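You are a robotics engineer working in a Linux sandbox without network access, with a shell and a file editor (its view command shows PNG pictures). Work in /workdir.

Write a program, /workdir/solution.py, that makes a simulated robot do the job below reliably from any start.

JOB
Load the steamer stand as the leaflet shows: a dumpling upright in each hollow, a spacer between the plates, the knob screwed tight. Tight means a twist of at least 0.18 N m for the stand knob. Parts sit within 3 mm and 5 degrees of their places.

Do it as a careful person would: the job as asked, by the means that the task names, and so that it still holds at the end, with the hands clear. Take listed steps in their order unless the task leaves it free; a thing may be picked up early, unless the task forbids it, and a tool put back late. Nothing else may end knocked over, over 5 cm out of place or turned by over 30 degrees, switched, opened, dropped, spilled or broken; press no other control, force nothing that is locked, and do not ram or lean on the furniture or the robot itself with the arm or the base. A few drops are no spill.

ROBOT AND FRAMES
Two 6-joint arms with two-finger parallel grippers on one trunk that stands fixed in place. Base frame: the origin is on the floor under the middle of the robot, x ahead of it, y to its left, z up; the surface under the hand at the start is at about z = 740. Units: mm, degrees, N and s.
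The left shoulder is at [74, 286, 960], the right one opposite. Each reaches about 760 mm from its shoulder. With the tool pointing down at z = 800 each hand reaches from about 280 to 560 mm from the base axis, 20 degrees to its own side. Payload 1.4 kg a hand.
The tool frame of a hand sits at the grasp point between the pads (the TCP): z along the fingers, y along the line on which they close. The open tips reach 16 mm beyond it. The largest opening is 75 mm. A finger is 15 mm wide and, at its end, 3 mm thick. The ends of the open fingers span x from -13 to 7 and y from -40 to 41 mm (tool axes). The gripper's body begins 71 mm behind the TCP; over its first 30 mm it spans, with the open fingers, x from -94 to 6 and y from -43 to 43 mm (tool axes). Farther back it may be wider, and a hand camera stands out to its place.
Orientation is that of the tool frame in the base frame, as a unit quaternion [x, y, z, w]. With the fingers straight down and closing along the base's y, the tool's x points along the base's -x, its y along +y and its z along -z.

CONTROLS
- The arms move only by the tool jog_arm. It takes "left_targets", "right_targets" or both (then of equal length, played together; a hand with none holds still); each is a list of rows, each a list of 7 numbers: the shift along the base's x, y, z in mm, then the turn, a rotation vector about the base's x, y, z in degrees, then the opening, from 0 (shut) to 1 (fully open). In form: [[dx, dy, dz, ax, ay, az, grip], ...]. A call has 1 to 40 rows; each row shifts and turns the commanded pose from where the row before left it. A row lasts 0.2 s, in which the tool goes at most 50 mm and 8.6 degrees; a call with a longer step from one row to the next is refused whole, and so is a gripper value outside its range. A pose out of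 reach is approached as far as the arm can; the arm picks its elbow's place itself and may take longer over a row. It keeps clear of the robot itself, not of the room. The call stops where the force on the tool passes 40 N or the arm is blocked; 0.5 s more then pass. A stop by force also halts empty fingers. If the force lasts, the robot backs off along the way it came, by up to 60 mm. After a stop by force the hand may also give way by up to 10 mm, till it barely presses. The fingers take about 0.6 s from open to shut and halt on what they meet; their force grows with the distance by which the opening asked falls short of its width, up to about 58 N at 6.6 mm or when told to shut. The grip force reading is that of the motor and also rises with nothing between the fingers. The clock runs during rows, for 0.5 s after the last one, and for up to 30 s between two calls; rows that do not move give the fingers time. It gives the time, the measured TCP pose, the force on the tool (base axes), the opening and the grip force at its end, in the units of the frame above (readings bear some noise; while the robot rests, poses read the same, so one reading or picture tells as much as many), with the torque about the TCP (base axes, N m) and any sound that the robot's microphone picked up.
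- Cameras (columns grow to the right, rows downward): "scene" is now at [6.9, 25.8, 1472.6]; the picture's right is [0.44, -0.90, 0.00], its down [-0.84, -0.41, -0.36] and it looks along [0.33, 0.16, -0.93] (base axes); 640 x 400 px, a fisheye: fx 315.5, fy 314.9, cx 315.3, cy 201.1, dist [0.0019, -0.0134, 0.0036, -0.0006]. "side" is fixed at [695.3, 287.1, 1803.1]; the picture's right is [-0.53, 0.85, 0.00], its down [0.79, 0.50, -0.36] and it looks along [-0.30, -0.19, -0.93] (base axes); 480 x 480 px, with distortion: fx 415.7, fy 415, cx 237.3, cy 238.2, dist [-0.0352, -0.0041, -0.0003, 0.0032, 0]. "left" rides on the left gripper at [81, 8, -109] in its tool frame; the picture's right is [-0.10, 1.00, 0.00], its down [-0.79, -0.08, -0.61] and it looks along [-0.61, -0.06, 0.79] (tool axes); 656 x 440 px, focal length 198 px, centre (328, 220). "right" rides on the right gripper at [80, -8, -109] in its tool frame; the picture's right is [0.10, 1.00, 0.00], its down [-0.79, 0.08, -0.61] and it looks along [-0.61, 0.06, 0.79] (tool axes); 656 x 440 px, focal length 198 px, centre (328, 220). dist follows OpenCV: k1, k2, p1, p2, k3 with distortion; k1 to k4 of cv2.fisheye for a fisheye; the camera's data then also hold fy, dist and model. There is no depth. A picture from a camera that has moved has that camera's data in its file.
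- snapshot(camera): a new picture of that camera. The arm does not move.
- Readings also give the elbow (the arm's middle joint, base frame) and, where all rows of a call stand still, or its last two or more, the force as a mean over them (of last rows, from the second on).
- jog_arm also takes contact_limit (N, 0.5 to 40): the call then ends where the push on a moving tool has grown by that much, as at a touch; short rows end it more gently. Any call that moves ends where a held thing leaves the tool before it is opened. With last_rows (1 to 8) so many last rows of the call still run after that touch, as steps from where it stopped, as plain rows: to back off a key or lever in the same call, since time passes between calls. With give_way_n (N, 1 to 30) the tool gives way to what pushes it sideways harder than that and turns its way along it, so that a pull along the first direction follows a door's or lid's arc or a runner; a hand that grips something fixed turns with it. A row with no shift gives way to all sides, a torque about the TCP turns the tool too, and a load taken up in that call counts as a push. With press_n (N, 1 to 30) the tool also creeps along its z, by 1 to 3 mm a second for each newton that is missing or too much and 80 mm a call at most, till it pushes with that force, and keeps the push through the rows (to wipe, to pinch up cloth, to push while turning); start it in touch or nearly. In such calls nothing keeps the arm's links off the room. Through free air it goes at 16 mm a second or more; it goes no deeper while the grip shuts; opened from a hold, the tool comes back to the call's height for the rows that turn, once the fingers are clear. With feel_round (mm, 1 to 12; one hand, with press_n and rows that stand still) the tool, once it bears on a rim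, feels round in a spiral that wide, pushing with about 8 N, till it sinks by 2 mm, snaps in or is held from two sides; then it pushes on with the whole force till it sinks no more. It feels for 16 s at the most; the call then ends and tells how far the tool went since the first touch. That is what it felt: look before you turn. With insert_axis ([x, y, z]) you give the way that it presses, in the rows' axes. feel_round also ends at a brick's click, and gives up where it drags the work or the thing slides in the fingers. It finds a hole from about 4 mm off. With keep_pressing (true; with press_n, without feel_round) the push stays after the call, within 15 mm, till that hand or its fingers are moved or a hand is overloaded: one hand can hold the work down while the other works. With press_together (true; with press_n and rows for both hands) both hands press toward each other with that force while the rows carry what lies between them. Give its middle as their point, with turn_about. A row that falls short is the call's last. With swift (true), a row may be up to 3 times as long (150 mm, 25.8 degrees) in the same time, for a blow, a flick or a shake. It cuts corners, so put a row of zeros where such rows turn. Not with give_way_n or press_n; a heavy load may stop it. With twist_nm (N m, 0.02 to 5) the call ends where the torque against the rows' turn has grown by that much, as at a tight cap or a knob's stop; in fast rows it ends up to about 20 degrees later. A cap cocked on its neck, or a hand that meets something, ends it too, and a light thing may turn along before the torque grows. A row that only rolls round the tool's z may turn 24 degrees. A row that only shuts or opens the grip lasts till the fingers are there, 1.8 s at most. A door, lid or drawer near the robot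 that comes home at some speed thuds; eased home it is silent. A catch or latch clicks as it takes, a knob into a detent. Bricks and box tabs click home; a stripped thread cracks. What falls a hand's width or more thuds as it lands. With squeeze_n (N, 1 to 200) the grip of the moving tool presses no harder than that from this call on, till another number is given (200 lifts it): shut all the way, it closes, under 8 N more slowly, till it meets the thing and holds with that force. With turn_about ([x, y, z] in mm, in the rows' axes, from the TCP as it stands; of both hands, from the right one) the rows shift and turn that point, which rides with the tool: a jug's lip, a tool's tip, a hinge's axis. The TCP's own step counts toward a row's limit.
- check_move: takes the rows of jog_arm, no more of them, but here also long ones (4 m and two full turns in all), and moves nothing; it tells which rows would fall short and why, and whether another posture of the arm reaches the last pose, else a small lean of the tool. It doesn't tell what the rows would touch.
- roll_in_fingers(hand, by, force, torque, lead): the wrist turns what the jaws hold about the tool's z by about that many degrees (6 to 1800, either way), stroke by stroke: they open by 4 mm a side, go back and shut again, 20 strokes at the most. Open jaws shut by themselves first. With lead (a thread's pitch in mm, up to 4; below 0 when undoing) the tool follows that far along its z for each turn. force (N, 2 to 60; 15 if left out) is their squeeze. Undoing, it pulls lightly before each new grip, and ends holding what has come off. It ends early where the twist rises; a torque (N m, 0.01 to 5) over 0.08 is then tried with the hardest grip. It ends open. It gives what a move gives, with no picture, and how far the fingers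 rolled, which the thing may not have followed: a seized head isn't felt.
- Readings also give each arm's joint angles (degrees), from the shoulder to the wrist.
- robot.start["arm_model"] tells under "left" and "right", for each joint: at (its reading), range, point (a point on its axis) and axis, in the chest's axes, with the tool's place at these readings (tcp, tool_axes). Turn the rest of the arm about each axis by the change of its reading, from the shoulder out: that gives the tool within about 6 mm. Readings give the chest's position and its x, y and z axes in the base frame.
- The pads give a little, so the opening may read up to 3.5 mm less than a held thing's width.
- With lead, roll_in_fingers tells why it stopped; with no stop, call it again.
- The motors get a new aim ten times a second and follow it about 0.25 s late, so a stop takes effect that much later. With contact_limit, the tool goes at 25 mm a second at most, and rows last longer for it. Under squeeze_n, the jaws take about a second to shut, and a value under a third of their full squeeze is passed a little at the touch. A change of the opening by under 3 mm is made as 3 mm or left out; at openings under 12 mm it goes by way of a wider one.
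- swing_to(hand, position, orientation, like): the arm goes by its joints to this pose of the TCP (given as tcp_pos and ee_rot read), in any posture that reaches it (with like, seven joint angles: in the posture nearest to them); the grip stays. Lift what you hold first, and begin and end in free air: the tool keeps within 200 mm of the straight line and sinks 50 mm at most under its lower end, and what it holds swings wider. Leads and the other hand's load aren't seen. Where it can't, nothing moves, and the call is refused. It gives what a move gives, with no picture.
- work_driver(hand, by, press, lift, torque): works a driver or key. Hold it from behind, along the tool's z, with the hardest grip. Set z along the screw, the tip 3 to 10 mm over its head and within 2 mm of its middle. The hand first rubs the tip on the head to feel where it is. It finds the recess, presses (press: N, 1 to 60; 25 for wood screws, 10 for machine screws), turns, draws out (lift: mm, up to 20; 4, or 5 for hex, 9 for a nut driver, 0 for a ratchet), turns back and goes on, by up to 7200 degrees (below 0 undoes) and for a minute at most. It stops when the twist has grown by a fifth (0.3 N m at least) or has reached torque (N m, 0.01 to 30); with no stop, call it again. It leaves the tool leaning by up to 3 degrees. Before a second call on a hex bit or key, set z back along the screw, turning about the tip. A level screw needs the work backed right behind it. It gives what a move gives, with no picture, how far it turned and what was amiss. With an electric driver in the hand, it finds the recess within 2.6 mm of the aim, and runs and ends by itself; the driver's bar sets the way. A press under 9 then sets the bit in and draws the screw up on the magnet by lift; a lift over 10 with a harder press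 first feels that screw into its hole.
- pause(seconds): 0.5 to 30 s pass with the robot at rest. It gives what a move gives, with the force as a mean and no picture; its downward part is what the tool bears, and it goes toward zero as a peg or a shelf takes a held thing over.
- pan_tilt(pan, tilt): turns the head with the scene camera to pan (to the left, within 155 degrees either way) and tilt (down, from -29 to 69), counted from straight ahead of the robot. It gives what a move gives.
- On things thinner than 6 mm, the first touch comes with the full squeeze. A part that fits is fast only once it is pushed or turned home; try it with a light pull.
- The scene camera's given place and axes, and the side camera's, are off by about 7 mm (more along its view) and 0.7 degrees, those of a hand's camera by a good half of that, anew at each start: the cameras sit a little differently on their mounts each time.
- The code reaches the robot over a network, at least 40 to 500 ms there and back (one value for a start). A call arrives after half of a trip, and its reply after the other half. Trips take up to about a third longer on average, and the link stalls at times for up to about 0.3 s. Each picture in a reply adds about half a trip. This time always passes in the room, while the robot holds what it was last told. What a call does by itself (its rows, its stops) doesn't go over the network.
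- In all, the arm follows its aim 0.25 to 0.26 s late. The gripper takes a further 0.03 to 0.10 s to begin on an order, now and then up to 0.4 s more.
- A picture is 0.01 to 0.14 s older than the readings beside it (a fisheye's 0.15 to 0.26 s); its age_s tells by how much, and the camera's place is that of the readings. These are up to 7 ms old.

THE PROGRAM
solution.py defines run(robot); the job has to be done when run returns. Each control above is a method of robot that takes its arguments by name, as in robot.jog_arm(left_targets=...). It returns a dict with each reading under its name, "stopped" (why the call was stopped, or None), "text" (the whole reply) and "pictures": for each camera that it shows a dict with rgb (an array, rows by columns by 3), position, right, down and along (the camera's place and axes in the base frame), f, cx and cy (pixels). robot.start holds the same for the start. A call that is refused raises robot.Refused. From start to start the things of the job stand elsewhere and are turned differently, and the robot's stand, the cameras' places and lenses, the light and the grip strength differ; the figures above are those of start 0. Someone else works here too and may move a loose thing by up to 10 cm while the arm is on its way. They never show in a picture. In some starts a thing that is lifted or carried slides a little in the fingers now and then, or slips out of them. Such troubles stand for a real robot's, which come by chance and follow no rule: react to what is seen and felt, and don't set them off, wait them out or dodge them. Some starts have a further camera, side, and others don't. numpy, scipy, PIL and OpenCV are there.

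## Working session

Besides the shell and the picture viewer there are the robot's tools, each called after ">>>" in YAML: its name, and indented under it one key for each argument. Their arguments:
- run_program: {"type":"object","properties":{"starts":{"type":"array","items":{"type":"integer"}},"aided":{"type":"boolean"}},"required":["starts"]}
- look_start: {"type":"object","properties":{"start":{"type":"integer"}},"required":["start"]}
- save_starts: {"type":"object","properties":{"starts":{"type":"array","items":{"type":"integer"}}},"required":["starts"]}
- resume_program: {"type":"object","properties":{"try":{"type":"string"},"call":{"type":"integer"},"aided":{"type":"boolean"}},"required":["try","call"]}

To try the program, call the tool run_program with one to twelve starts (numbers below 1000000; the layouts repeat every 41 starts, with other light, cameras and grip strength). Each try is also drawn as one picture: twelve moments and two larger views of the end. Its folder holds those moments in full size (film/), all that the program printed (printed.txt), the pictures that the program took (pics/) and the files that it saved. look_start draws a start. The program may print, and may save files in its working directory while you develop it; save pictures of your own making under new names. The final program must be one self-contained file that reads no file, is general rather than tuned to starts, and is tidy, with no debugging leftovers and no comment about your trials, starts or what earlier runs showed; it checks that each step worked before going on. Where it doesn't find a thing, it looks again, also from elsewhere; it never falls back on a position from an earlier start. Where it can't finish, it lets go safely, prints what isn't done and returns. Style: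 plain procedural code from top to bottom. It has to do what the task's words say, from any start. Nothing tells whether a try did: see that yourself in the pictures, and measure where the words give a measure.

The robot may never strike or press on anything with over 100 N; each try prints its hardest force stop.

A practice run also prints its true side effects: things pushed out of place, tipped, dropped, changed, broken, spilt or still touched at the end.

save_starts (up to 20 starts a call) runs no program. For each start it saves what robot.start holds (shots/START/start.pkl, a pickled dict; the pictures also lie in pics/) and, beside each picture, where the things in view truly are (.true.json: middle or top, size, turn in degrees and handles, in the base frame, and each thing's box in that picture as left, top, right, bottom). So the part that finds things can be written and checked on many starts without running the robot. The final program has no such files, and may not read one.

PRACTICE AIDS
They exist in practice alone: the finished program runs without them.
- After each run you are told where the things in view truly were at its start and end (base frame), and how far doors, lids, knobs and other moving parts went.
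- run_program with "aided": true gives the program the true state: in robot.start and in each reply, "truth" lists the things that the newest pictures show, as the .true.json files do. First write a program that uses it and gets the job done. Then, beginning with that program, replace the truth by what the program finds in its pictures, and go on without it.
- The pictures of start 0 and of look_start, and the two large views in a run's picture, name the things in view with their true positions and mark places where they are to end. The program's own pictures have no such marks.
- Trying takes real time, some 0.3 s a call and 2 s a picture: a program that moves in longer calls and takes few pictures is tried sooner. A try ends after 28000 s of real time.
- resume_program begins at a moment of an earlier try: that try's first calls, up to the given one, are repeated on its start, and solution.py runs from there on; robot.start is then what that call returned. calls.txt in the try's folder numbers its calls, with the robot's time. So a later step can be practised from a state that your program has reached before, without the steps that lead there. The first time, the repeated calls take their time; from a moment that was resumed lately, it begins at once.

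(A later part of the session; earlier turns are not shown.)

```bash
cd /workdir && cat src/p2_motion.py src/p5_plan.py
```

```text
# ---------------------------------------------------------------- moving

JAW_SPAN = 75.0
WEIGHT = {"stand": 0.33, "plate": 0.22, "spacer": 0.06, "knob": 0.02, "dumpling": 0.03}
PARKED = np.array([-60.0, -15, 100, 65, 90, 0])


def new_arm(name, start):
    side = 1 if name == "left" else -1
    model = start["arm_model"][name]
    low, high = np.array(model["range"], float)[JOINTS].T
    arm = Record(name=name, side=side, low=low, high=high, errors=ERRORS[:, 0].copy(),
                 foot=np.array([60.0, 300.0 * side, 960.0]), drift=np.zeros(3), way=np.zeros(6),
                 q=None, opening=JAW_SPAN, shut=False, squeeze=200, load=None, bears=0.0, slips=0, view=None,
                 trailing=TRAILING[:, 0].T.copy(), trailing_doubt=TRAILING[:, 1].T[:, :, None] ** 2 * np.eye(5))
    read_arm(arm, start)
    arm.aim = arm.q.copy()
    picture = start["pictures"][name]
    place, axes, _ = forward(arm, arm.q)
    arm.lens = axes.T @ (np.array(picture["position"]) - place)
    arm.lens_axes = axes.T @ camera_axes(picture)
    return arm


def read_arm(arm, reply):
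    axes = Rotation.from_quat(reply[arm.name + "_ee_rot"]).as_matrix()
    q = inverse(arm, np.array(reply[arm.name + "_tcp_pos"]), axes)
    if arm.q is not None:
        arm.way = np.clip(arm.way + (q - arm.q) / 0.15 * (abs(q - arm.q) > 0.12), -1, 1)
    arm.q = q
    arm.width, arm.pinch = reply[arm.name + "_width"], reply[arm.name + "_finger_force"]
    arm.force = np.array(reply[arm.name + "_contact_force"])
    arm.torque = np.array(reply[arm.name + "_torque"])


def tool_pose(arm):
    return true_pose(arm, arm.q, arm.way)


def send(arm, aims, **options):
    """Play a list of commanded joint angles as rows of jog_arm. Returns the last reply."""
    for first in range(0, len(aims), 40):
        places, axes, _ = forward(arm, np.vstack([arm.aim, aims[first:first + 40]]))
        turns = turn_of(axes[1:] @ axes[:-1].transpose(0, 2, 1))
        rows = np.c_[np.diff(places, axis=0), turns, np.full(len(turns), arm.opening / JAW_SPAN)]
        try:
            reply = W.robot.jog_arm(**{arm.name + "_targets": rows.tolist()}, **options)
        except W.robot.Refused as refusal:
            raise Trouble(f"a move of the {arm.name} arm was refused: {refusal}")
        arm.aim = np.array(aims[first:first + 40][-1])
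        for each in W.arms.values():
            read_arm(each, reply)
        if reply["stopped"] or "out of reach" in reply["text"]:
            arm.aim = arm.q.copy()
            if not reply["stopped"]:  # rows count from the commanded pose, so that has to be known again
                with suppress(W.robot.Refused):
                    W.robot.swing_to(hand=arm.name, position=reply[arm.name + "_tcp_pos"],
                                     orientation=reply[arm.name + "_ee_rot"], like=np.insert(arm.q, 2, 0).tolist())
            arm.slips += "left the tool" in (reply["stopped"] or "")
            raise Trouble(f"the {arm.name} arm stopped short: {reply['stopped'] or 'out of reach'}")
        if "leant on" in reply["text"]:
            raise Trouble(f"the {arm.name} arm has brushed against something")
    return reply


def trailing_terms(arm, q, way):
    own, borne = gravity_torques(arm, q)
    return np.stack([way + 0 * own, way * abs(own + borne), 1 + 0 * own, own, borne], -1)


def trailing(arm, q, way):
    """How far the command has to lead the joints while they move this way (-1 to 1)."""
    return (trailing_terms(arm, q, way) * arm.trailing).sum(-1)


def learn_trailing(arm, way):
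    """Refine the model of the joints that have just moved (way is 0 for the others), unless something held them back."""
    terms = trailing_terms(arm, arm.q, way)
    gains = np.einsum("nij,nj->ni", arm.trailing_doubt, terms)
    spreads, surprises = (gains * terms).sum(1) + 0.04, arm.aim - arm.q - trailing(arm, arm.q, way)
    held_back = (way != 0) & (surprises ** 2 > 25 * spreads)
    if held_back.any(): note("HELD BACK", surprises, way)
    for n in np.flatnonzero(way * (not held_back.any())):
        arm.trailing[n] += gains[n] / spreads[n] * np.clip(surprises[n], -2 * spreads[n] ** 0.5, 2 * spreads[n] ** 0.5)
        arm.trailing_doubt[n] -= np.outer(gains[n], gains[n]) / spreads[n]
    arm.trailing_doubt[:, 2, 2] += 0.0005 * (way != 0) + 0.005 * held_back


def follow(arm, path, pace=1.0, free=True):
    """Go along a dense path of motor angles, leading each joint by its friction."""
    path = np.vstack([arm.q, path])
    places, axes, _ = forward(arm, path)
    effort = np.maximum.reduce([length(np.diff(places, axis=0)) / 36,
                                length(turn_of(axes[1:] @ axes[:-1].transpose(0, 2, 1))) / 5.5,
                                abs(np.diff(path, axis=0)).max(1) / 9])
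    progress = np.r_[0, np.cumsum(effort / pace + 1e-6)]
    count = int(np.ceil(1.2 * progress[-1])) + 1
    eased = progress[-1] * np.interp(np.arange(1, count + 1) / count, [0, 0.1, 0.8, 1], [0, 0.06, 0.88, 1])
    goals = np.stack([np.interp(eased, progress, joint) for joint in path.T], 1)
    steps = np.diff(np.vstack([arm.q, goals]), axis=0)
    middle = trailing(arm, arm.q, 0)
    way = np.clip((arm.aim - arm.q - middle) / (trailing(arm, arm.q, 1) - middle), -1, 1)
    ways = []
    for step in steps:
        way = np.clip(way + step / 0.08, -1, 1)
        ways.append(way)
    aims = np.clip(goals + trailing(arm, goals, np.array(ways)), arm.low + 0.3, arm.high - 0.3)
    reply = send(arm, within_row_limits(arm, np.vstack([aims, aims[-1]])))
    if free:
        learn_trailing(arm, way * (way * steps[-3:].sum(0) > 0.7) * (abs(way) == 1))
    return reply


def within_row_limits(arm, aims):
    """Split the steps that are too long for one row."""
    path = np.vstack([arm.aim, aims])
    places, axes, _ = forward(arm, path)
    parts = np.maximum(length(np.diff(places, axis=0)) / 46, length(turn_of(axes[1:] @ axes[:-1].transpose(0, 2, 1))) / 8)
    return np.vstack([np.linspace(a, b, int(n) + 2)[1:] for a, b, n in zip(path, path[1:], parts)])


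def straight_line(start, goal, count):
    """Poses from one (place, axes) to another, the first left out."""
    share = np.arange(1, count + 1)[:, None] / count
    return start[0] + share * (goal[0] - start[0]), turn(share * turn_of(goal[1] @ start[1].T)) @ start[1]


def through(arm, places, axes):
    """Motor angles along a row of poses, with the gears' play on the side that each joint moves to."""
    plain = motor_angles(arm, places, axes)
    if spare_angle(arm, plain[-1]) < 0 or spare_angle(arm, plain).min() < min(spare_angle(arm, arm.q) - 1, 0):
        raise NoWay(f"the {arm.name} arm cannot reach {np.round(places[-1])}")
    way, last, path = arm.way, motor_angles(arm, *tool_pose(arm)), []
    for q in plain:
        way = np.clip(way + (q - last) / 0.15, -1, 1)
        path.append(q - arm.errors[3] * way)
        last = q


def glide(arm, place, axes=None, pace=0.4, free=True):
    """Move the tool in a straight line."""
    now = tool_pose(arm)
    goal = (place, now[1] if axes is None else axes)
    count = int(max(length(place - now[0]) / 3, length(turn_of(goal[1] @ now[1].T)))) + 1
    return follow(arm, through(arm, *straight_line(now, goal, count)), pace, free)


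def come_down(arm, place, axes, within, point):
    """Lower a point of the tool to where a pose puts it, within so many mm sideways and in height.

    The joints stick and slip. So the tool also pitches a little on its way, which keeps them all
    moving, and a miss is mended by a fresh approach rather than by a nudge.
    """
    outward, target = toward(bearing(place - arm.foot)), place + axes @ point
    pitched = turn(np.outer([3, -3, 1.5, -1.5, 0], np.cross(UP, outward))) @ axes
    starts = motor_angles(arm, target + 14 * UP - pitched @ point, pitched)
    run_up = abs(starts - motor_angles(arm, place, axes))[:, 1:4].min(1) + 100 * np.minimum(spare_angle(arm, starts) - 1.5, 0)
    start, lead = pitched[np.argmax(run_up)], 0.8 * UP + 0.5 * outward
    for attempt in range(5):
        glide(arm, target + lead + 14 * UP - start @ point, start)
        glide(arm, place + lead, axes, 0.2)
        now, now_axes = tool_pose(arm)
        miss = target - now - now_axes @ point
        note("down", miss, arm.force)
        if length(miss[:2]) < within[0] + 0.15 * attempt and abs(miss[2]) < within[1] + 0.15 * attempt:
            return
        lead += np.clip(0.6 * miss, -2, 2)
    raise Trouble(f"the {arm.name} hand keeps missing its aim")


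def touch_down(arm, place, axes):
    """Lower a held part till it rests on what is under it."""
    for depth in (1, 3, 5):
        glide(arm, place - depth * UP, axes, 0.1, False)
        note("touch", miss_of(arm, place, axes), arm.force)
        if tool_pose(arm)[0][2] < place[2] + 1.2:
            return
    if tool_pose(arm)[0][2] > place[2] + 3.5:
        raise Trouble(f"the {arm.load.kind} does not go all the way down")


def jaws(arm, opening, squeeze=None):
    """Bring the jaws to a width, pressing no harder than a squeeze in N.

    On dough they are then told to stay about where they are: told to shut, they would follow it as it gives way.
    """
    def hold_still(rows, **options):
        with suppress(Trouble):  # dough that gives way counts as having left the fingers
            send(arm, [at_rest] * rows, **options)

    at_rest = np.clip(arm.q + trailing(arm, arm.q, 0), arm.low + 0.3, arm.high - 0.3)
    options = {} if squeeze in (None, arm.squeeze) else {"squeeze_n": squeeze}
    hold_still(1)
    arm.opening, arm.shut, arm.squeeze = opening, squeeze is not None, options.get("squeeze_n", arm.squeeze)
    soft = arm.shut and squeeze < 7
    for rows in (5 if arm.shut and not soft else 1, 1, 1, 1):
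        before = arm.width
        hold_still(rows, **options)
        if abs(arm.width - opening) < 1.5 or abs(arm.width - before) < 0.4 or (soft and arm.width < 33 and arm.pinch > 1.5):
            break
        options = {}
    if soft and arm.width > 22:
        arm.opening = np.clip(29.4, arm.width - 1.6, arm.width - 0.4)
        hold_still(1)
    arm.slips = 0


# ---------------------------------------------------------------- keeping clear

def hand_points(arm, width):
    """Points on the gripper's surface, about a centimetre apart, in the tool's axes."""
    points = []
    for corners in hand_blocks(arm.side, width):
        sizes = [length(corners[1, 1] - corners[1, 0]), length(corners[1, 3] - corners[1, 0]), length(corners[1, 0] - corners[0, 0])]
        shares = np.stack(np.meshgrid(*(np.linspace(0, 1, int(size / 11) + 2) for size in sizes)), -1).reshape(-1, 3)
        u, v, w = shares[(abs(shares - 0.5) == 0.5).any(1)].T[..., None]
        lower, upper = (c[0] + u * (c[1] - c[0]) + v * (c[3] - c[0]) for c in corners)
        points.append(lower + w * (upper - lower))
    return np.vstack(points)


def arm_points(arm, q, wrist_place):
    """Points 13 mm under the surface of the forearm and the two wrist motors."""
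    elbow, pitch, wrist = (point[:, None] for point in forward(arm, q + arm.errors[0])[2])
    along, across = unit(wrist - pitch), toward(90 - arm.side * q[:, :1])
    out = np.cross(along, across)
    cosine, sine = 19 * toward(np.arange(0, 360, 45.0)).T[:2, :, None]
    forearm = [pitch + share * (elbow - pitch) + cosine * across + sine * np.cross(unit(pitch - elbow), across) for share in np.arange(1, 8) / 12]
    motors = [pitch + aside * across + cosine * along + sine * out for aside in (-22, 0, 22)]
    motors += [wrist + far * out + cosine * along + sine * across for far in (52, 68, 84)]
    return np.hstack(forearm + motors) + wrist_place[:, None] - wrist


def gaps_at(points, solids, floor):
    """Distances of points from these solids and the fixtures; the table and the plates count only where floor is set."""
    gaps = np.where(floor, np.minimum(points[..., 2] - TABLE, NEAR), NEAR)
    for distances, bottom, top in W.walls:
        off = abs(points[..., 2] - (bottom + top) / 2) - (top - bottom) / 2
        near = off < NEAR
        gaps[near] = np.minimum(gaps[near], np.maximum(plan_value(distances, points[near]), off[near]))
    for solid in with_rod(solids):
        half = RADIUS[solid.kind] + NEAR + HEIGHT[solid.kind] * length(solid.axes[:2, 2])
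        near = (points[..., 2] < solid.place[2] + HEIGHT[solid.kind] + NEAR) & (floor | (solid.kind != "plate"))
        near[near] = (abs(points[near][:, :2] - solid.place[:2]) < half).all(1)
        gaps[near] = np.minimum(gaps[near], surface_distance(solid, points[near]) - 1)
    return gaps


def clearance(arm, places, axes, width, solids, load=None, close=False):
    """For each pose, the joints' spare angle and the least gap to anything. In close work the fingertips may touch down."""
    q = motor_angles(arm, places, axes)
    spare, gaps = spare_angle(arm, q), np.zeros(len(places))
    good = spare > 0
    if good.any():
        body = hand_points(arm, width)
        if load:
            body = np.vstack([body, on_thing(load, surface_points(load.kind, 8 + int(RADIUS[load.kind] / 2)))])
        points = places[good, None] + body @ axes[good].transpose(0, 2, 1)
        gaps[good] = gaps_at(points, solids, np.broadcast_to(~(close & (body[:, 2] > -2)), points.shape[:2])).min(1)
        links = arm_points(arm, q[good], places[good] - axes[good] @ WRIST_TO_TCP)
        room = gaps_at(links, solids, np.ones(links.shape[:2], bool)).min(1)
        gaps[good] = np.minimum(gaps[good], np.where(room < NEAR - 1.5, room - 17, NEAR))
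    return spare, gaps


def obstacles(but=None):
    held = [arm.load.thing for arm in W.arms.values() if arm.load]
    return [thing for thing in W.things if thing is not but and all(thing is not other for other in held)]


# ---------------------------------------------------------------- finding a way

def as_node(arm, place, axes):
    """A pose as bearing and distance from the arm's foot, height, heading counted from that bearing, and tilt."""
    way, heading = bearing(place - arm.foot), bearing(axes[:, 1]) - 90
    tilt = np.degrees(np.arctan2(axes[:, 2] @ toward(heading), -axes[2, 2]))
    return np.array([way, length((place - arm.foot)[:2]), place[2], wrap(heading - way), tilt])


def node_poses(arm, nodes):
    places = arm.foot * [1, 1, 0] + nodes[:, 1:2] * toward(nodes[:, 0]) + nodes[:, 2:3] * UP
    return places, attitude(nodes[:, 0] + nodes[:, 3], nodes[:, 4])


def find_way(arm, start, goal, margin):
    """A short chain of nodes that keeps a margin (less near its ends), with the gaps along it; or None."""
    scale, solids = np.array([7, 1, 1, 1.8, 2.5]), obstacles()

    def measure(nodes):
        return clearance(arm, *node_poses(arm, nodes), max(arm.opening, arm.width), solids, arm.load)

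    ends = np.array([start, goal])
    end_spare, end_gaps = measure(ends)

    def check(nodes):
        spare, gaps = measure(nodes)
        away = length((nodes[:, None] - ends) * scale)
        return (spare > min(2, end_spare.min() - 0.5)) & (gaps > np.minimum(margin, (end_gaps - 3 + 0.2 * away).min(1))), gaps

    low, high = ends.min(0), ends.max(0)
    scattered = W.random.uniform(np.minimum(low - [20, 0, 0, 25, 0], [999, 290, 999, 0, 99]),
                                 np.maximum(high + [20, 0, 0, 25, 0], [-999, 420, 1040, 0, -99]), (110, 5))
    beside = [end + [way, out, up, 0, 0] for end in ends for up in (25, 70, 130) for way, out in [(0, 0), (0, -60), (0, -130), (9, 0), (-9, 0)]]
    nodes = np.vstack([beside, scattered])
    nodes = np.vstack([ends, nodes[check(nodes)[0]]])
    costs, known = length((nodes[:, None] - nodes) * scale) + 25, {}
    for _ in range(250):
        total, before = dijkstra(costs, indices=0, return_predecessors=True)
        if not np.isfinite(total[1]):
            return None
        route = [1]
        while route[0]:
            route.insert(0, before[route[0]])
        for a, b in zip(route, route[1:]):
            if (a, b) not in known:
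                line = np.linspace(nodes[a], nodes[b], int(costs[a, b] / 11))[1:]
                good, gaps = check(line)
                known[a, b] = line, gaps
                if not good.all():
                    costs[a, b] = costs[b, a] = 0
                    break
        else:
            return [np.concatenate(part) for part in zip(*(known[edge] for edge in zip(route, route[1:])))]
    return None


def travel(arm, place, axes):
    """Go to a pose round everything, slowly where there is little room."""
    now = tool_pose(arm)
    start, goal = as_node(arm, *now), as_node(arm, place, axes)
    for margin in (26, 26, 16, 9):
        way = find_way(arm, start, goal, margin)
        if way is not None:
            break
    else:
        raise NoWay(f"no way for the {arm.name} arm to {np.round(place)}")
    nodes, gaps = way
    places, level = node_poses(arm, nodes)
    rolls = turn_of(np.array([now[1], axes]) @ node_poses(arm, np.array([start, goal]))[1].transpose(0, 2, 1))
    share = np.arange(1, len(nodes) + 1)[:, None] / len(nodes)
    pace = np.clip(minimum_filter1d(gaps, 5) / 40, 0.25, 1.0)
    follow(arm, through(arm, places, turn((1 - share) * rolls[0] + share * rolls[1]) @ level), pace)


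def parked(arm):
    return abs(arm.q - PARKED).max() < 4


def park(arm):
    if not parked(arm):
        travel(arm, *true_pose(arm, PARKED))


def make_room_for(arm):
    for other in W.arms.values():
        if other is not arm:
            park(other)


def views_of(target):
    """Pictures of a place from one side after another, the clearest first, as steep as the empty hands can take them."""
    tilts, ups, backs = np.array(list(product((0, 15, 30, 45), (55, 95), (0, -45, 45, 90, 135))), float).T
    others, options = [thing for thing in obstacles() if length(waist_of(thing) - target) > 12], []
    for arm, side in product([arm for arm in W.arms.values() if not arm.load], (0, 80, -80)):
        heading = bearing(target - arm.foot) + side
        places, axes = target + ups[:, None] * UP - backs[:, None] * toward(heading), attitude(heading, tilts)
        spare, gaps = clearance(arm, places, axes, 50, obstacles())
        sight = target + np.linspace(0.2, 1, 14)[:, None, None] * (places + axes @ arm.lens - target)
        hidden = ramp(gaps_at(sight, others, np.ones(sight.shape[:2], bool)).min(0), 15, 0)
        costs = np.where((spare > 3) & (gaps > 14), 6 * hidden + tilts / 15 + ups / 50 + abs(backs) / 60, np.inf)
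        options.append((costs.min() + abs(side) / 160 + length(target - arm.foot) / 100, arm, places[np.argmin(costs)], axes[np.argmin(costs)]))
    for cost, arm, place, axes in sorted(options, key=lambda option: option[0]):
        if np.isfinite(cost):
            make_room_for(arm)
            jaws(arm, 50)
            with suppress(NoWay):
                travel(arm, place, axes)
                yield look(arm)


# ---------------------------------------------------------------- choosing a hold

# How each part is held: the fingertips' height above its base, its width there, how much wider the
# jaws open, their squeeze in N, the tilts of the tool that may be used (the best first), and the
# cost of each step down that list.
HOLDS = {
    "stand": Record(tips=140, width=8, slack=28, squeeze=30, tilts=(20, 30, 40, 48), reluctance=0.5),
    "plate": Record(tips=15.5, width=24, slack=14, squeeze=40, tilts=(-13, -20, 0, 15, 30, 42), reluctance=0.4),
    "spacer": Record(tips=8, width=22, slack=14, squeeze=20, tilts=(0, -13, 15, 30, 42, 50, 54, 57, 59), reluctance=0.4),
    "knob": Record(tips=14, width=30, slack=14, squeeze=40, tilts=(0, 8, 15, 30, 42, 50, 55, 59), reluctance=0.4),
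    "dumpling": Record(tips=7, width=38, slack=12, squeeze=3, tilts=(0, 12, -12, 24, 35, 45), reluctance=0.9)}
FINGERTIPS = np.array([[-8.0, 0, 16], [7, 0, 16]])
HEADINGS = np.arange(-180, 180, 10.0)
PITCHES = (50, 35, 20, 0, -20, -40)  # the tilts at which a fallen part may be taken and put down
HOVER = 45.0


def ideal_load(kind, tilt, tips=None):
    """Where an upright part sits in the tool's axes when it is taken at this tilt, with the camera off the table."""
    axes = attitude(0, tilt)
    anchor = np.array([0.5 + 6.5 * np.clip(tilt / 35, -1, 1), 0, 16])
    tips = tips or HOLDS[kind].tips - 2.5 * (kind == "dumpling" and tilt > 30)
    height = max(tips - min((FINGERTIPS - anchor) @ axes[2]), 4.6 - ([100, 0, -108] - anchor) @ axes[2])
    return new_thing(kind, anchor - height * axes[2], axes.T)


def fallen_load(thing, heading, tilt, depth=7):
    """Where a fallen part sits in the tool's axes when the fingertips reach so far below its waist."""
    rise = WAIST[thing.kind] * thing.axes[2, 2] - (CLOUDS[thing.kind] @ thing.axes[2]).min()
    standing, axes = ideal_load(thing.kind, tilt, rise - depth), attitude(heading, tilt).T @ thing.axes
    load = new_thing(thing.kind, on_thing(standing, rise * UP) - WAIST[thing.kind] * axes[:, 2], axes)
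    load.tilt = tilt
    return load


def tilt_of(load):
    return np.degrees(np.arctan2(-load.axes[0, 2], -load.axes[2, 2]))


def pose_for(load, base, heading):
    """The tool's pose that has its load on base, for any array of headings; upright, unless the load has a set tilt."""
    level = attitude(0, tilt_of(load) if load.tilt is None else load.tilt)
    axes = about(2, heading) @ (upright(level @ load.axes[:, 2]) @ level if load.tilt is None else level)
    return base - axes @ load.place, axes


def off_the_deck(place, axes):
    """The pose, raised where the fingertips would touch a plate."""
    lowest = (place + FINGERTIPS @ axes.T)[:, 2].min()
    decks = [thing.place[2] + DECK for thing in obstacles() if thing.kind == "plate" and length((thing.place - place)[:2]) < 95]
    return place + max([deck + 2.5 - lowest for deck in decks] + [0]) * UP, axes


def heading_costs(arm, load, base, rise, slack, solids, headings=HEADINGS):
    """How awkward each heading is for going straight down onto base from so high; inf where it won't do."""
    places, axes = pose_for(load, base, headings)
    spare, gaps = np.full(len(headings), np.inf), np.full(len(headings), np.inf)
    for up in (rise, 0):
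        spare = np.minimum(spare, spare_angle(arm, motor_angles(arm, places + up * UP, axes)))
    for up in np.linspace(0, rise, int(rise / 30) + 2):
        good = (spare > 1.5) & (gaps > 3)
        if good.any():
            found = clearance(arm, places[good] + up * UP, axes[good], HOLDS[load.kind].width + slack, solids, close=True)[1]
            gaps[good] = np.minimum(gaps[good], found)
    costs = 25 / np.clip(spare, 1, 25) + 40 / np.clip(gaps, 1, 14) + abs(wrap(headings - bearing(base - arm.foot))) / 90
    return np.where((spare > 1.5) & (gaps > 3), costs, np.inf)
```

```bash
cd /workdir && cat src/p1_kin.py; cat ed.py lg.py cl.py build.sh ex4.py
```

```text
"""Load the dumpling steamer: plate, four dumplings, spacer, ... and the knob on top.

The joint readings are several degrees off, so the program first calibrates both arms against the
mottled table top, and works in the table's frame from then on. Lengths are mm, angles degrees.
"""
from contextlib import suppress
from functools import cache
from itertools import chain, islice, product

import cv2
import numpy as np
from scipy.ndimage import gaussian_filter, map_coordinates, minimum_filter1d
from scipy.optimize import least_squares
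from scipy.sparse.csgraph import dijkstra
from scipy.spatial import cKDTree
from scipy.spatial.transform import Rotation

TABLE = 740.0
UP = np.array([0.0, 0.0, 1.0])
HANDS = ("left", "right")


class Record:
    """A plain bundle of named values."""

    def __init__(self, **values):
        vars(self).update(values)


class Trouble(Exception):
    """A step did not work out."""


class NoWay(Trouble):
    """A pose cannot be reached from here; nothing has moved."""


W = Record()  # everything that is known about the robot and the scene; filled in by run()


# ---------------------------------------------------------------- geometry

def turn(vector):
    """Rotation matrices for rotation vectors."""
    return Rotation.from_rotvec(np.radians(vector)).as_matrix()


def turn_of(matrix):
    """Rotation vectors for rotation matrices."""
    return np.degrees(Rotation.from_matrix(matrix).as_rotvec())


def about(axis, angle):
    """Rotation matrices about the x, y or z axis (0, 1, 2), for any array of angles."""
    angle = np.radians(angle)
    i, j = (axis + 1) % 3, (axis + 2) % 3
    m = np.zeros(np.shape(angle) + (3, 3))
    m[..., axis, axis] = 1
    m[..., i, i] = m[..., j, j] = np.cos(angle)
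    m[..., j, i] = np.sin(angle)
    m[..., i, j] = -np.sin(angle)
    return m


def length(v):
    return np.linalg.norm(v, axis=-1)


def unit(v):
    return v / np.maximum(length(v), 1e-9)[..., None]


def wrap(angle, period=360.0):
    return (angle + period / 2) % period - period / 2


def bearing(v):
    return np.degrees(np.arctan2(v[..., 1], v[..., 0]))


def toward(angle):
    """Level unit vectors for bearings."""
    return about(2, angle)[..., 0]


def at_height(p, z):
    return np.array([p[0], p[1], z], float)


def attitude(heading, tilt):
    """Tool axes with the jaws closing level and the fingers leaning by tilt toward heading."""
    return about(2, heading) @ about(1, -np.asarray(tilt, float)) @ np.diag([-1.0, 1.0, -1.0])


def upright(axis):
    """The smallest rotation that sets this axis vertical."""
    normal = np.cross(axis, UP)
    return turn(unit(normal) * np.degrees(np.arctan2(length(normal), axis[2])))


# ---------------------------------------------------------------- the arms' kinematics

JOINTS = [0, 1, 3, 4, 5, 6]  # the six real joints among the seven readings
LEVEL_TOOL = np.array([[0.0, 0, 1], [0, 1, 0], [-1, 0, 0]])
WRIST_TO_TCP = np.array([44.05, 0.0, 166.35])
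SHOULDER_OUT, UPPER_ARM, FOREARM, ELBOW_DROP, WRIST_LINK = 20.0, 264.0, 245.0, 60.0, 74.0
STRAIGHT = np.degrees(np.arctan2(ELBOW_DROP, FOREARM))  # the elbow's reading when the arm is stretched
FOLDING = np.array([0, -0.49, 1, -0.51, 0, 0])  # the joints' shares in drawing the wrist straight in

# How far each joint trails its command, as (expected value, spread): by friction, by friction per
# N m, by a steady offset, per N m of the arm's weight and per N m of a held weight.
TRAILING = np.array([
    [0.3, 0.2, 0.3, 0.45, 0.58, 0.58], [0.08, 0.1, 0.1, 0.12, 0.1, 0.1],
    [0, 0.115, 0.09, 0.4, 0, 0], [0, 0.02, 0.02, 0.15, 0.2, 0],
    [0, 0, 0, 0, 0, 0], [0.08, 0.3, 0.3, 0.15, 0.1, 0.1],
    [0, 0, 0, 0, 0, 0], [0, 0.04, 0.05, 0.3, 0.3, 0],
    [0, -0.53, -0.53, -4.2, -4.2, -4.2], [0, 0, 0, 0, 0, 0]]).reshape(5, 2, 6)

# Arm errors as (expected value, spread): joint zeros, sag per N m, play with the load, play with
# the motion, the camera's shift and turn on its mount, and the shift and lean of the arm's foot.
ERRORS = np.array([
    [0, 0, 0, 0, 0, 0], [0.6, 0.6, 0.8, 3.5, 2.0, 2.5],
    [0, 0.06, -0.05, 0.45, 0.1, 0], [0, 0.03, 0.06, 0.3, 0.3, 0],
    [0, 0, 0, 0.15, 0.05, 0], [0, 0, 0, 0.15, 0.08, 0.2],
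    [-0.14, -0.07, -0.02, -0.03, -0.09, -0.05], [0.03, 0.03, 0.03, 0.03, 0.03, 0.03],
    [0, 0, 0, 0, 0, 0], [3.5, 3.5, 5.0, 0.35, 0.35, 0.35],
    [0, 0, 0, 0, 0, 0], [15, 10, 8, 0.1, 0.1, 0]]).reshape(6, 2, 6)
STAND_LEAN_SPREAD = np.array([1.0, 1.0, 6.0])  # the robot's lean about x and y, and its height


def forward(arm, q):
    """TCP, tool axes and the points elbow, wrist pitch and wrist centre for joint angles."""
    side = arm.side
    swing = about(2, -side * q[..., 0])
    fore = q[..., 1] + q[..., 2] - 90
    link = swing @ about(1, fore + q[..., 3])
    axes = link @ about(2, side * (q[..., 4] - 90)) @ about(0, -side * q[..., 5]) @ LEVEL_TOOL
    elbow = arm.foot + SHOULDER_OUT * swing[..., 0] + UPPER_ARM * (swing @ about(1, q[..., 1]))[..., 2]
    pitch = elbow + swing @ about(1, fore) @ np.array([FOREARM, 0, ELBOW_DROP])
    wrist = pitch + WRIST_LINK * link[..., 0]
    return wrist + axes @ WRIST_TO_TCP, axes, (elbow, pitch, wrist)


def inverse(arm, place, axes):
    """Joint angles for a tool pose; the elbow's angle comes out negative where it is too far."""
    wrist = place - axes @ WRIST_TO_TCP - arm.foot
    swing = bearing(wrist)
    m = about(2, -swing) @ axes @ LEVEL_TOOL.T
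    pitch = np.arctan2(-m[..., 2, 0], m[..., 0, 0])
    out = length(wrist[..., :2]) - SHOULDER_OUT - WRIST_LINK * np.cos(pitch)
    rise = wrist[..., 2] + WRIST_LINK * np.sin(pitch)
    fore = np.hypot(FOREARM, ELBOW_DROP)
    cosine = (out ** 2 + rise ** 2 - UPPER_ARM ** 2 - fore ** 2) / (2 * UPPER_ARM * fore)
    bend = np.arccos(np.clip(cosine, -1, 1))
    q2 = np.degrees(np.arctan2(out, rise) - np.arctan2(fore * np.sin(bend), UPPER_ARM + fore * np.cos(bend)))
    q3 = np.degrees(bend) + STRAIGHT
    q4 = np.degrees(pitch) - q2 - q3 + 90
    q5 = 90 + arm.side * np.degrees(np.arcsin(np.clip(m[..., 1, 0], -1, 1)))
    q6 = -arm.side * np.degrees(np.arctan2(-m[..., 1, 2], m[..., 1, 1]))
    q3 = np.where(cosine > 1, -100 * (cosine - 1), q3)
    return np.stack([-arm.side * swing, q2, q3, q4, q5, q6], -1)


def gravity_torques(arm, q):
    """Rough torques about each joint, in N m: of the arm's own weight, and of what the hand bears."""
    place, axes, (elbow, pitch, wrist) = forward(arm, q)
    swing = about(2, -arm.side * q[..., 0])
    shoulder = arm.foot + SHOULDER_OUT * swing[..., 0]
    across = swing[..., 1]
    masses = [(1.3, (shoulder + elbow) / 2), (1.0, (elbow + pitch) / 2), (0.45, wrist),
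              (0.4, place + axes @ [-44, 0, -190]), (0.7, place + axes @ [-42, 0, -100])]
    pivots = [(shoulder, across), (elbow, across), (pitch, across),
              (wrist, arm.side * np.cross(unit(wrist - pitch), across)), (wrist, -arm.side * axes[..., 2])]
    own, borne = np.zeros((2,) + q.shape)
    for n, (point, axis) in enumerate(pivots):
        lever = np.cross(-9.81e-3 * UP, axis)
        own[..., n + 1] = sum(kg * ((middle - point) * lever).sum(-1) for kg, middle in masses[n:])
        borne[..., n + 1] = arm.bears * ((place - point) * lever).sum(-1)
    return own, borne


def joint_error(errors, torque, way):
    return errors[0] + errors[1] * torque + errors[2] * np.tanh(torque / 0.03) + errors[3] * way


def least_bend(arm, errors, q):
    """The elbow's bend at which the arm reaches farthest.

    The shift in the readings is made up by the joints, which falls short as the elbow straightens.
    """
    rise = np.radians(q[..., 1] - FOLDING[1] * (q[..., 2] - STRAIGHT))
    outward = toward(-arm.side * q[..., 0]) @ errors[5, :3] * np.sin(rise)
    return np.degrees(np.sqrt(abs(outward) * (1 / UPPER_ARM + 1 / FOREARM))) + 1e-3


def real_angles(arm, errors, q, torque, way):
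    q = q + joint_error(errors, torque, way)
    least = least_bend(arm, errors, q)
    bend = np.maximum(q[..., 2] - STRAIGHT, least)
    return q + (np.hypot(bend, least ** 2 / bend) - bend)[..., None] * FOLDING


def mounting(arm, errors, lean):
    """Rotation and shift that carry the arm's nominal frame into the table's."""
    rotation = turn(errors[5, 3:] + [lean[0], lean[1], 0])
    return rotation, arm.foot - rotation @ arm.foot + errors[5, :3] + [0, 0, lean[2] + np.radians(lean[0]) * arm.foot[1]]


def true_pose(arm, q, way=0.0):
    """Where the tool really is at these motor angles, reached moving this way."""
    place, axes, _ = forward(arm, real_angles(arm, arm.errors, q, sum(gravity_torques(arm, q)), way))
    rotation, shift = mounting(arm, arm.errors, W.lean)
    return place @ rotation.T + shift + arm.drift, rotation @ axes


def motor_angles(arm, place, axes, way=0.0):
    """Motor angles that really bring the tool to a pose."""
    rotation, shift = mounting(arm, arm.errors, W.lean)
    q = inverse(arm, (place - shift - arm.drift) @ rotation, rotation.T @ axes)
    bend, least = np.maximum(q[..., 2] - STRAIGHT, 0), least_bend(arm, arm.errors, q)
    q = q - (bend - np.sqrt(bend ** 2 / 2 + np.sqrt(np.maximum(bend ** 4 / 4 - least ** 4, 0))))[..., None] * FOLDING
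    return q - joint_error(arm.errors, sum(gravity_torques(arm, q - arm.errors[0])), way)


def spare_angle(arm, q):
    """How far the joints are from the nearest end of their range; a stretched elbow counts as one."""
    stretch = q[..., 2] - STRAIGHT - np.maximum(1.15 * least_bend(arm, arm.errors, q), 8)
    return np.minimum(np.minimum(q - arm.low, arm.high - q).min(-1), stretch)
p1,p2,p3,p4,p5,p6,p7=['/workdir/src/'+x for x in 'p1_kin.py p2_motion.py p3_calib.py p4_things.py p5_plan.py p6_skills.py p7_job.py'.split()]
def sub(f,a,b,n=1):
    s=open(f).read(); assert s.count(a)>=1,(f,a); assert n==0 or s.count(a)==n,(f,a,s.count(a)); open(f,'w').write(s.replace(a,b))
def fn(f,name,new):
    """replace a whole top-level function"""
    import re
    s=open(f).read(); m=re.search(r'^def %s\(.*?(?=\n\n\n|\Z)'%name,s,re.S|re.M); assert m,name
    open(f,'w').write(s[:m.start()]+new.strip('\n')+('\n' if m.end()==len(s) else '')+s[m.end():])
"""lg.py RUN A B : log lines between two calls"""
import sys,glob,re
for l in open(sorted(glob.glob(f'/workdir/runs/{sys.argv[1]}*'))[0]+'/log.txt'):
    m=re.match(r'\[(\d+) ',l)
    if m and int(sys.argv[2])<=int(m[1])<=int(sys.argv[3]) and (len(sys.argv)<5 or re.search(sys.argv[4],l)): print(re.sub(r'\s+',' ',l).replace('[ ','[')[:170])
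"""cl.py RUN A B : the calls between two numbers"""
import sys,pickle,glob,numpy as np
C=pickle.load(open(sorted(glob.glob(f'/workdir/runs/{sys.argv[1]}*'))[0]+'/calls.pkl','rb'))
for n in range(int(sys.argv[2]),int(sys.argv[3])+1):
    k,kw,r=C[n]
    if r=='refused': print(n,k,'refused');continue
    if k=='snapshot':
        T=[t for t in r.get('truth') or [] if 'dumpling' in t['name']]
        print(n,'snap',kw['camera'],[(np.round(t['centre'],1).tolist(),t.get('tilt')) for t in sorted(T,key=lambda t:np.linalg.norm(np.array(t['centre'])-P))[:1]]);continue
    if k!='jog_arm': print(n,k);continue
    h='left' if 'left_targets' in kw else 'right'; R=np.array(kw[h+'_targets']); P=np.array(r[h+'_tcp_pos'])
    print(n,h[0],len(R),'ask %.1f'%(R[-1,6]*75),kw.get('squeeze_n',''),'d',R[:,:3].sum(0).round(0),'t %.1f'%r['time'],P,'w',r[h+'_width'],'f',r[h+'_finger_force'],(r['stopped'] or '')[:40])
#!/bin/bash
# ./build.sh            -> final program; ./build.sh FILE -> dev build with FILE as main (defines body(robot))
cd /workdir
if [ -z "$1" ]; then cat src/p*.py > solution.py
else (cat src/p*.py src/dev.py $1; echo; echo "def run(robot): dev_run(robot, body)") > solution.py; fi
python3 -c "import ast;ast.parse(open('solution.py').read())" && wc -l solution.py
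def body(robot): _run(robot)
```

```bash
cd /workdir && python cl.py 040_start55 525 565 2>&1 | tail -50; python lg.py 040_start55 0 9999 'NESTED|Trouble|Trying|FETCH' 2>&1 | cut -c1-220 | head -50
```

```text
525 l 1 ask 44.0  d [0. 0. 0.] t 984.1 [378.9 209.3 849.1] w 44.0 f 0.1 
526 l 8 ask 44.0  d [ 3. -1. 55.] t 986.3 [379.7 209.5 895.7] w 44.0 f 0.1 
527 snap left [([380.0, 211.0, 837.0], 0)]
528 l 28 ask 44.0  d [-190.  329.  169.] t 993.9 [ 196.5  537.4 1068.6] w 44.0 f 0.1 
529 r 1 ask 50.0  d [ 1. -1.  2.] t 994.7 [ 191.7 -537.2 1074.2] w 50.3 f 0.1 
530 r 1 ask 50.0  d [0. 0. 0.] t 995.4 [ 191.7 -537.2 1074.2] w 50.3 f 0.0 
531 r 23 ask 50.0  d [ 269.  368. -271.] t 1001.0 [ 466.  -174.2  813.2] w 50.3 f 0.1 
532 snap right [([467.0, -176.0, 764.0], 0)]
533 r 6 ask 50.0  d [ -0.  -5. -30.] t 1003.4 [ 465.5 -174.1  784.4] w 50.3 f 0.1 
534 r 6 ask 50.0  d [  5.   1. -10.] t 1005.1 [ 466.7 -173.9  770.3] w 50.3 f 0.1 
535 r 1 ask 50.0  d [3. 0. 7.] t 1005.9 [ 466.9 -174.7  770.7] w 50.3 f 0.1 
536 r 1 ask 0.0  d [0. 0. 0.] t 1007.6 [ 466.8 -174.4  770.7] w 32.9 f 2.0 
537 r 1 ask 31.3  d [0. 0. 0.] t 1008.4 [ 467.2 -175.1  770.8] w 31.4 f 0.0 stopped in row 1 (right hand): the held 
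538 snap right [([468.0, -176.0, 764.0], 0)]
539 r 1 ask 31.3  d [1. 1. 2.] t 1009.3 [ 467.1 -174.9  770.8] w 31.4 f 0.0 
540 r 1 ask 45.4  d [0. 0. 0.] t 1010.3 [ 467.1 -174.9  770.8] w 45.5 f 0.1 
541 r 4 ask 45.4  d [ 6.  1. 23.] t 1011.6 [ 467.1 -174.9  782.9] w 45.5 f 0.1 
542 snap right [([468.0, -176.0, 764.0], 0)]
543 r 1 ask 45.4  d [ -6.  -1. -11.] t 1013.1 [ 466.8 -174.6  782.5] w 45.5 f 0.0 
544 r 1 ask 50.0  d [0. 0. 0.] t 1013.9 [ 466.8 -174.7  782.5] w 50.5 f 0.1 
545 r 24 ask 50.0  d [-3.  5. 19.] t 1019.4 [ 466.8 -170.4  810.4] w 50.5 f 0.0 
546 snap right [([468.0, -176.0, 764.0], 0)]
547 r 1 ask 50.0  d [ 1. -0.  8.] t 1021.4 [ 466.6 -170.4  810.9] w 50.5 f 0.1 
548 r 1 ask 50.0  d [0. 0. 0.] t 1022.1 [ 466.7 -170.4  811.2] w 50.5 f 0.0 
549 r 12 ask 50.0  d [-0. -6. 11.] t 1025.1 [ 463.7 -175.7  815.4] w 50.5 f 0.1 
550 snap right [([468.0, -176.0, 764.0], 0)]
551 r 6 ask 50.0  d [ -9.  -3. -48.] t 1027.5 [ 460.1 -177.5  783.8] w 50.5 f 0.0 
552 r 6 ask 50.0  d [  5.   2. -10.] t 1029.2 [ 462.4 -176.9  770.8] w 50.5 f 0.1 
553 r 1 ask 50.0  d [1. 2. 7.] t 1030.0 [ 462.4 -176.1  771.3] w 50.5 f 0.1 
554 r 1 ask 0.0  d [0. 0. 0.] t 1032.1 [ 462.5 -175.9  771.4] w 27.2 f 1.2 
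555 r 1 ask 0.0  d [0. 0. 0.] t 1032.9 [ 462.6 -176.2  771.4] w 24.2 f 5.7 
556 r 1 ask 23.8  d [0. 0. 0.] t 1033.6 [ 462.6 -176.2  771.4] w 24.2 f 6.4 
557 snap right [([467.0, -176.0, 764.0], 0)]
558 r 7 ask 23.8  d [ 6. -2. 58.] t 1036.1 [ 461.5 -177.9  815.9] w 24.2 f 6.5 
559 snap right [([465.0, -176.0, 808.0], 0)]
560 r 17 ask 23.8  d [-124.  325.   55.] t 1041.0 [345.4 147.4 892.4] w 24.2 f 5.3 
561 snap right [([351.0, 148.0, 881.0], 0)]
562 r 6 ask 23.8  d [ 5.  2. -4.] t 1043.1 [347.3 146.8 865.7] w 24.2 f 6.2 
563 r 6 ask 23.8  d [  0.  -3. -36.] t 1044.9 [348.7 147.2 851.6] w 24.2 f 6.3 
564 r 1 ask 23.8  d [-2.  3.  9.] t 1045.6 [347.8 147.7 852.3] w 24.2 f 5.9 
565 r 1 ask 44.0  d [0. 0. 0.] t 1046.6 [347.8 147.7 852.4] w 44.3 f 0.0 
[103 198s] FETCH plate [442.47 362.55 740. ] left tilt -20 pick 111 cost 11.6 
[131 248s] FETCH dumpling [414.15 -32.61 744. ] left tilt 12 pick -40 cost 10.2 
[152 280s] NESTED [0.71 0.66 0. ] T [1.8 0.5 0. ] tilt 0 
[152 280s] FETCH dumpling [481.54 -39.59 744. ] left tilt -12 pick 70 cost 12.2 
[158 294s] PRINT Trying again: the left arm cannot reach [484. -39. 785.]. 
[159 296s] FETCH dumpling [481.06 -39.54 744. ] left tilt -12 pick 70 cost 12.3 
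[182 328s] NESTED [-0.43 -0.96 0. ] T [1.7 0. 0. ] tilt 0 
[182 328s] FETCH dumpling [406.74 -100.13 744. ] left tilt -0 pick -160 cost 12.3 
[205 372s] NESTED [0.54 2.12 0. ] T [2. 0.6 0. ] tilt 0 
[205 372s] FETCH dumpling [474.29 -107.24 744. ] right tilt 45 pick 0 cost 13.6 
[228 416s] NESTED [-0.51 1.17 0. ] T [0.3 -2.4 0. ] tilt 0 
[228 416s] FETCH spacer [497.64 63.96 740. ] left tilt -13 pick -130 cost 17.6 
[260 478s] PRINT Trying again: the spacer is not to be seen on the rod. 
[363 706s] FETCH spacer [510.79 288.22 740. ] left tilt -13 pick 80 cost 17.5 
[387 749s] PRINT Trying again: the spacer does not go all the way down. 
[416 811s] FETCH plate [617.83 460.11 740. ] left tilt 42 pick 30 cost 11.1 
[446 862s] FETCH dumpling [542.69 -114.3 744. ] left tilt 45 pick -20 cost 14.3 
[466 893s] NESTED [1.29 -1.59 0. ] T [0.9 1.3 0. ] tilt 0 
[466 893s] FETCH dumpling [400.02 -167.47 744. ] left tilt 35 pick -30 cost 11.7 
[486 925s] NESTED [-3.9 0.42 0. ] T [2.3 0.3 0. ] tilt 0 
[486 925s] PRINT Trying again: the dumpling does not sit right in its hollow. 
[507 956s] FETCH dumpling [444.94 -65.34 744. ] left tilt 24 pick -40 cost 10.9 
[527 986s] NESTED [-0.38 -0.89 0. ] T [1.8 -0.1 0. ] tilt 0 
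[527 986s] FETCH dumpling [467.91 -174.64 744. ] right tilt 24 pick 20 cost 10.7 
[538 1008s] PRINT Trying again: the dumpling has left the fingers. 
[546 1019s] FETCH dumpling [465.62 -175.65 744. ] right tilt 24 pick 20 cost 10.7 
[567 1049s] NESTED [-3.97 -3.69 0. ] T [3.3 4.1 0. ] tilt 0 
[567 1049s] PRINT Trying again: the dumpling does not sit right in its hollow. 
[669 1321s] FETCH dumpling [448.28 -63.37 744. ] right tilt 24 pick 30 cost 10.6 
[691 1353s] NESTED [-5.96 -3.34 0. ] T [3.5 3.2 0. ] tilt 0 
[691 1353s] PRINT Trying again: the dumpling does not sit right in its hollow. 
[717 1401s] FETCH dumpling [449.35 -62.55 744. ] right tilt 24 pick 30 cost 10.6 
[740 1443s] NESTED [-2.07 -4.22 0. ] T [2.9 3.9 0. ] tilt 0 
[740 1443s] PRINT Trying again: the dumpling does not sit right in its hollow. 
[765 1479s] FETCH dumpling [446.48 -64.81 744. ] right tilt 24 pick 30 cost 10.6 
[787 1513s] NESTED [-3.55 -3.03 0. ] T [3.9 3.8 0. ] tilt 0 
[787 1513s] PRINT Trying again: the dumpling does not sit right in its hollow. 
[808 1542s] FETCH dumpling [443.78 -67.4 744. ] right tilt 24 pick 30 cost 10.6 
[829 1570s] NESTED [-2.13 -2.35 0. ] T [1.7 2.9 0. ] tilt 0 
[829 1570s] FETCH dumpling [536.47 -182.35 744. ] right tilt 35 pick 10 cost 11.8 
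[851 1604s] NESTED [0.65 3.67 0. ] T [0.8 -4.8 -52. ] tilt 0 
[851 1604s] PRINT Trying again: the dumpling does not sit right in its hollow. 
[873 1632s] FETCH dumpling [443.71 -66.74 744. ] left tilt -0 pick -150 cost 10.8 
[885 1674s] FETCH dumpling [444.93 -65.38 744. ] left tilt -0 pick -150 cost 10.9 
[897 1715s] FETCH dumpling [445.07 -65.74 744. ] left tilt -0 pick -150 cost 10.9 
[909 1757s] FETCH dumpling [445.12 -65.97 744. ] left tilt -0 pick -150 cost 10.9 
[921 1798s] FETCH dumpling [445.2 -66. 744. ] left tilt -0 pick -150 cost 11.0 
[949 1860s] NESTED [-3. 4.34 0. ] T [3.9 -5. -52. ] tilt 0 
[949 1860s] PRINT Trying again: the dumpling does not sit right in its hollow. 
[976 1913s] FETCH dumpling [429.54 -46.37 744. ] left tilt 12 pick -40 cost 8.8 
```

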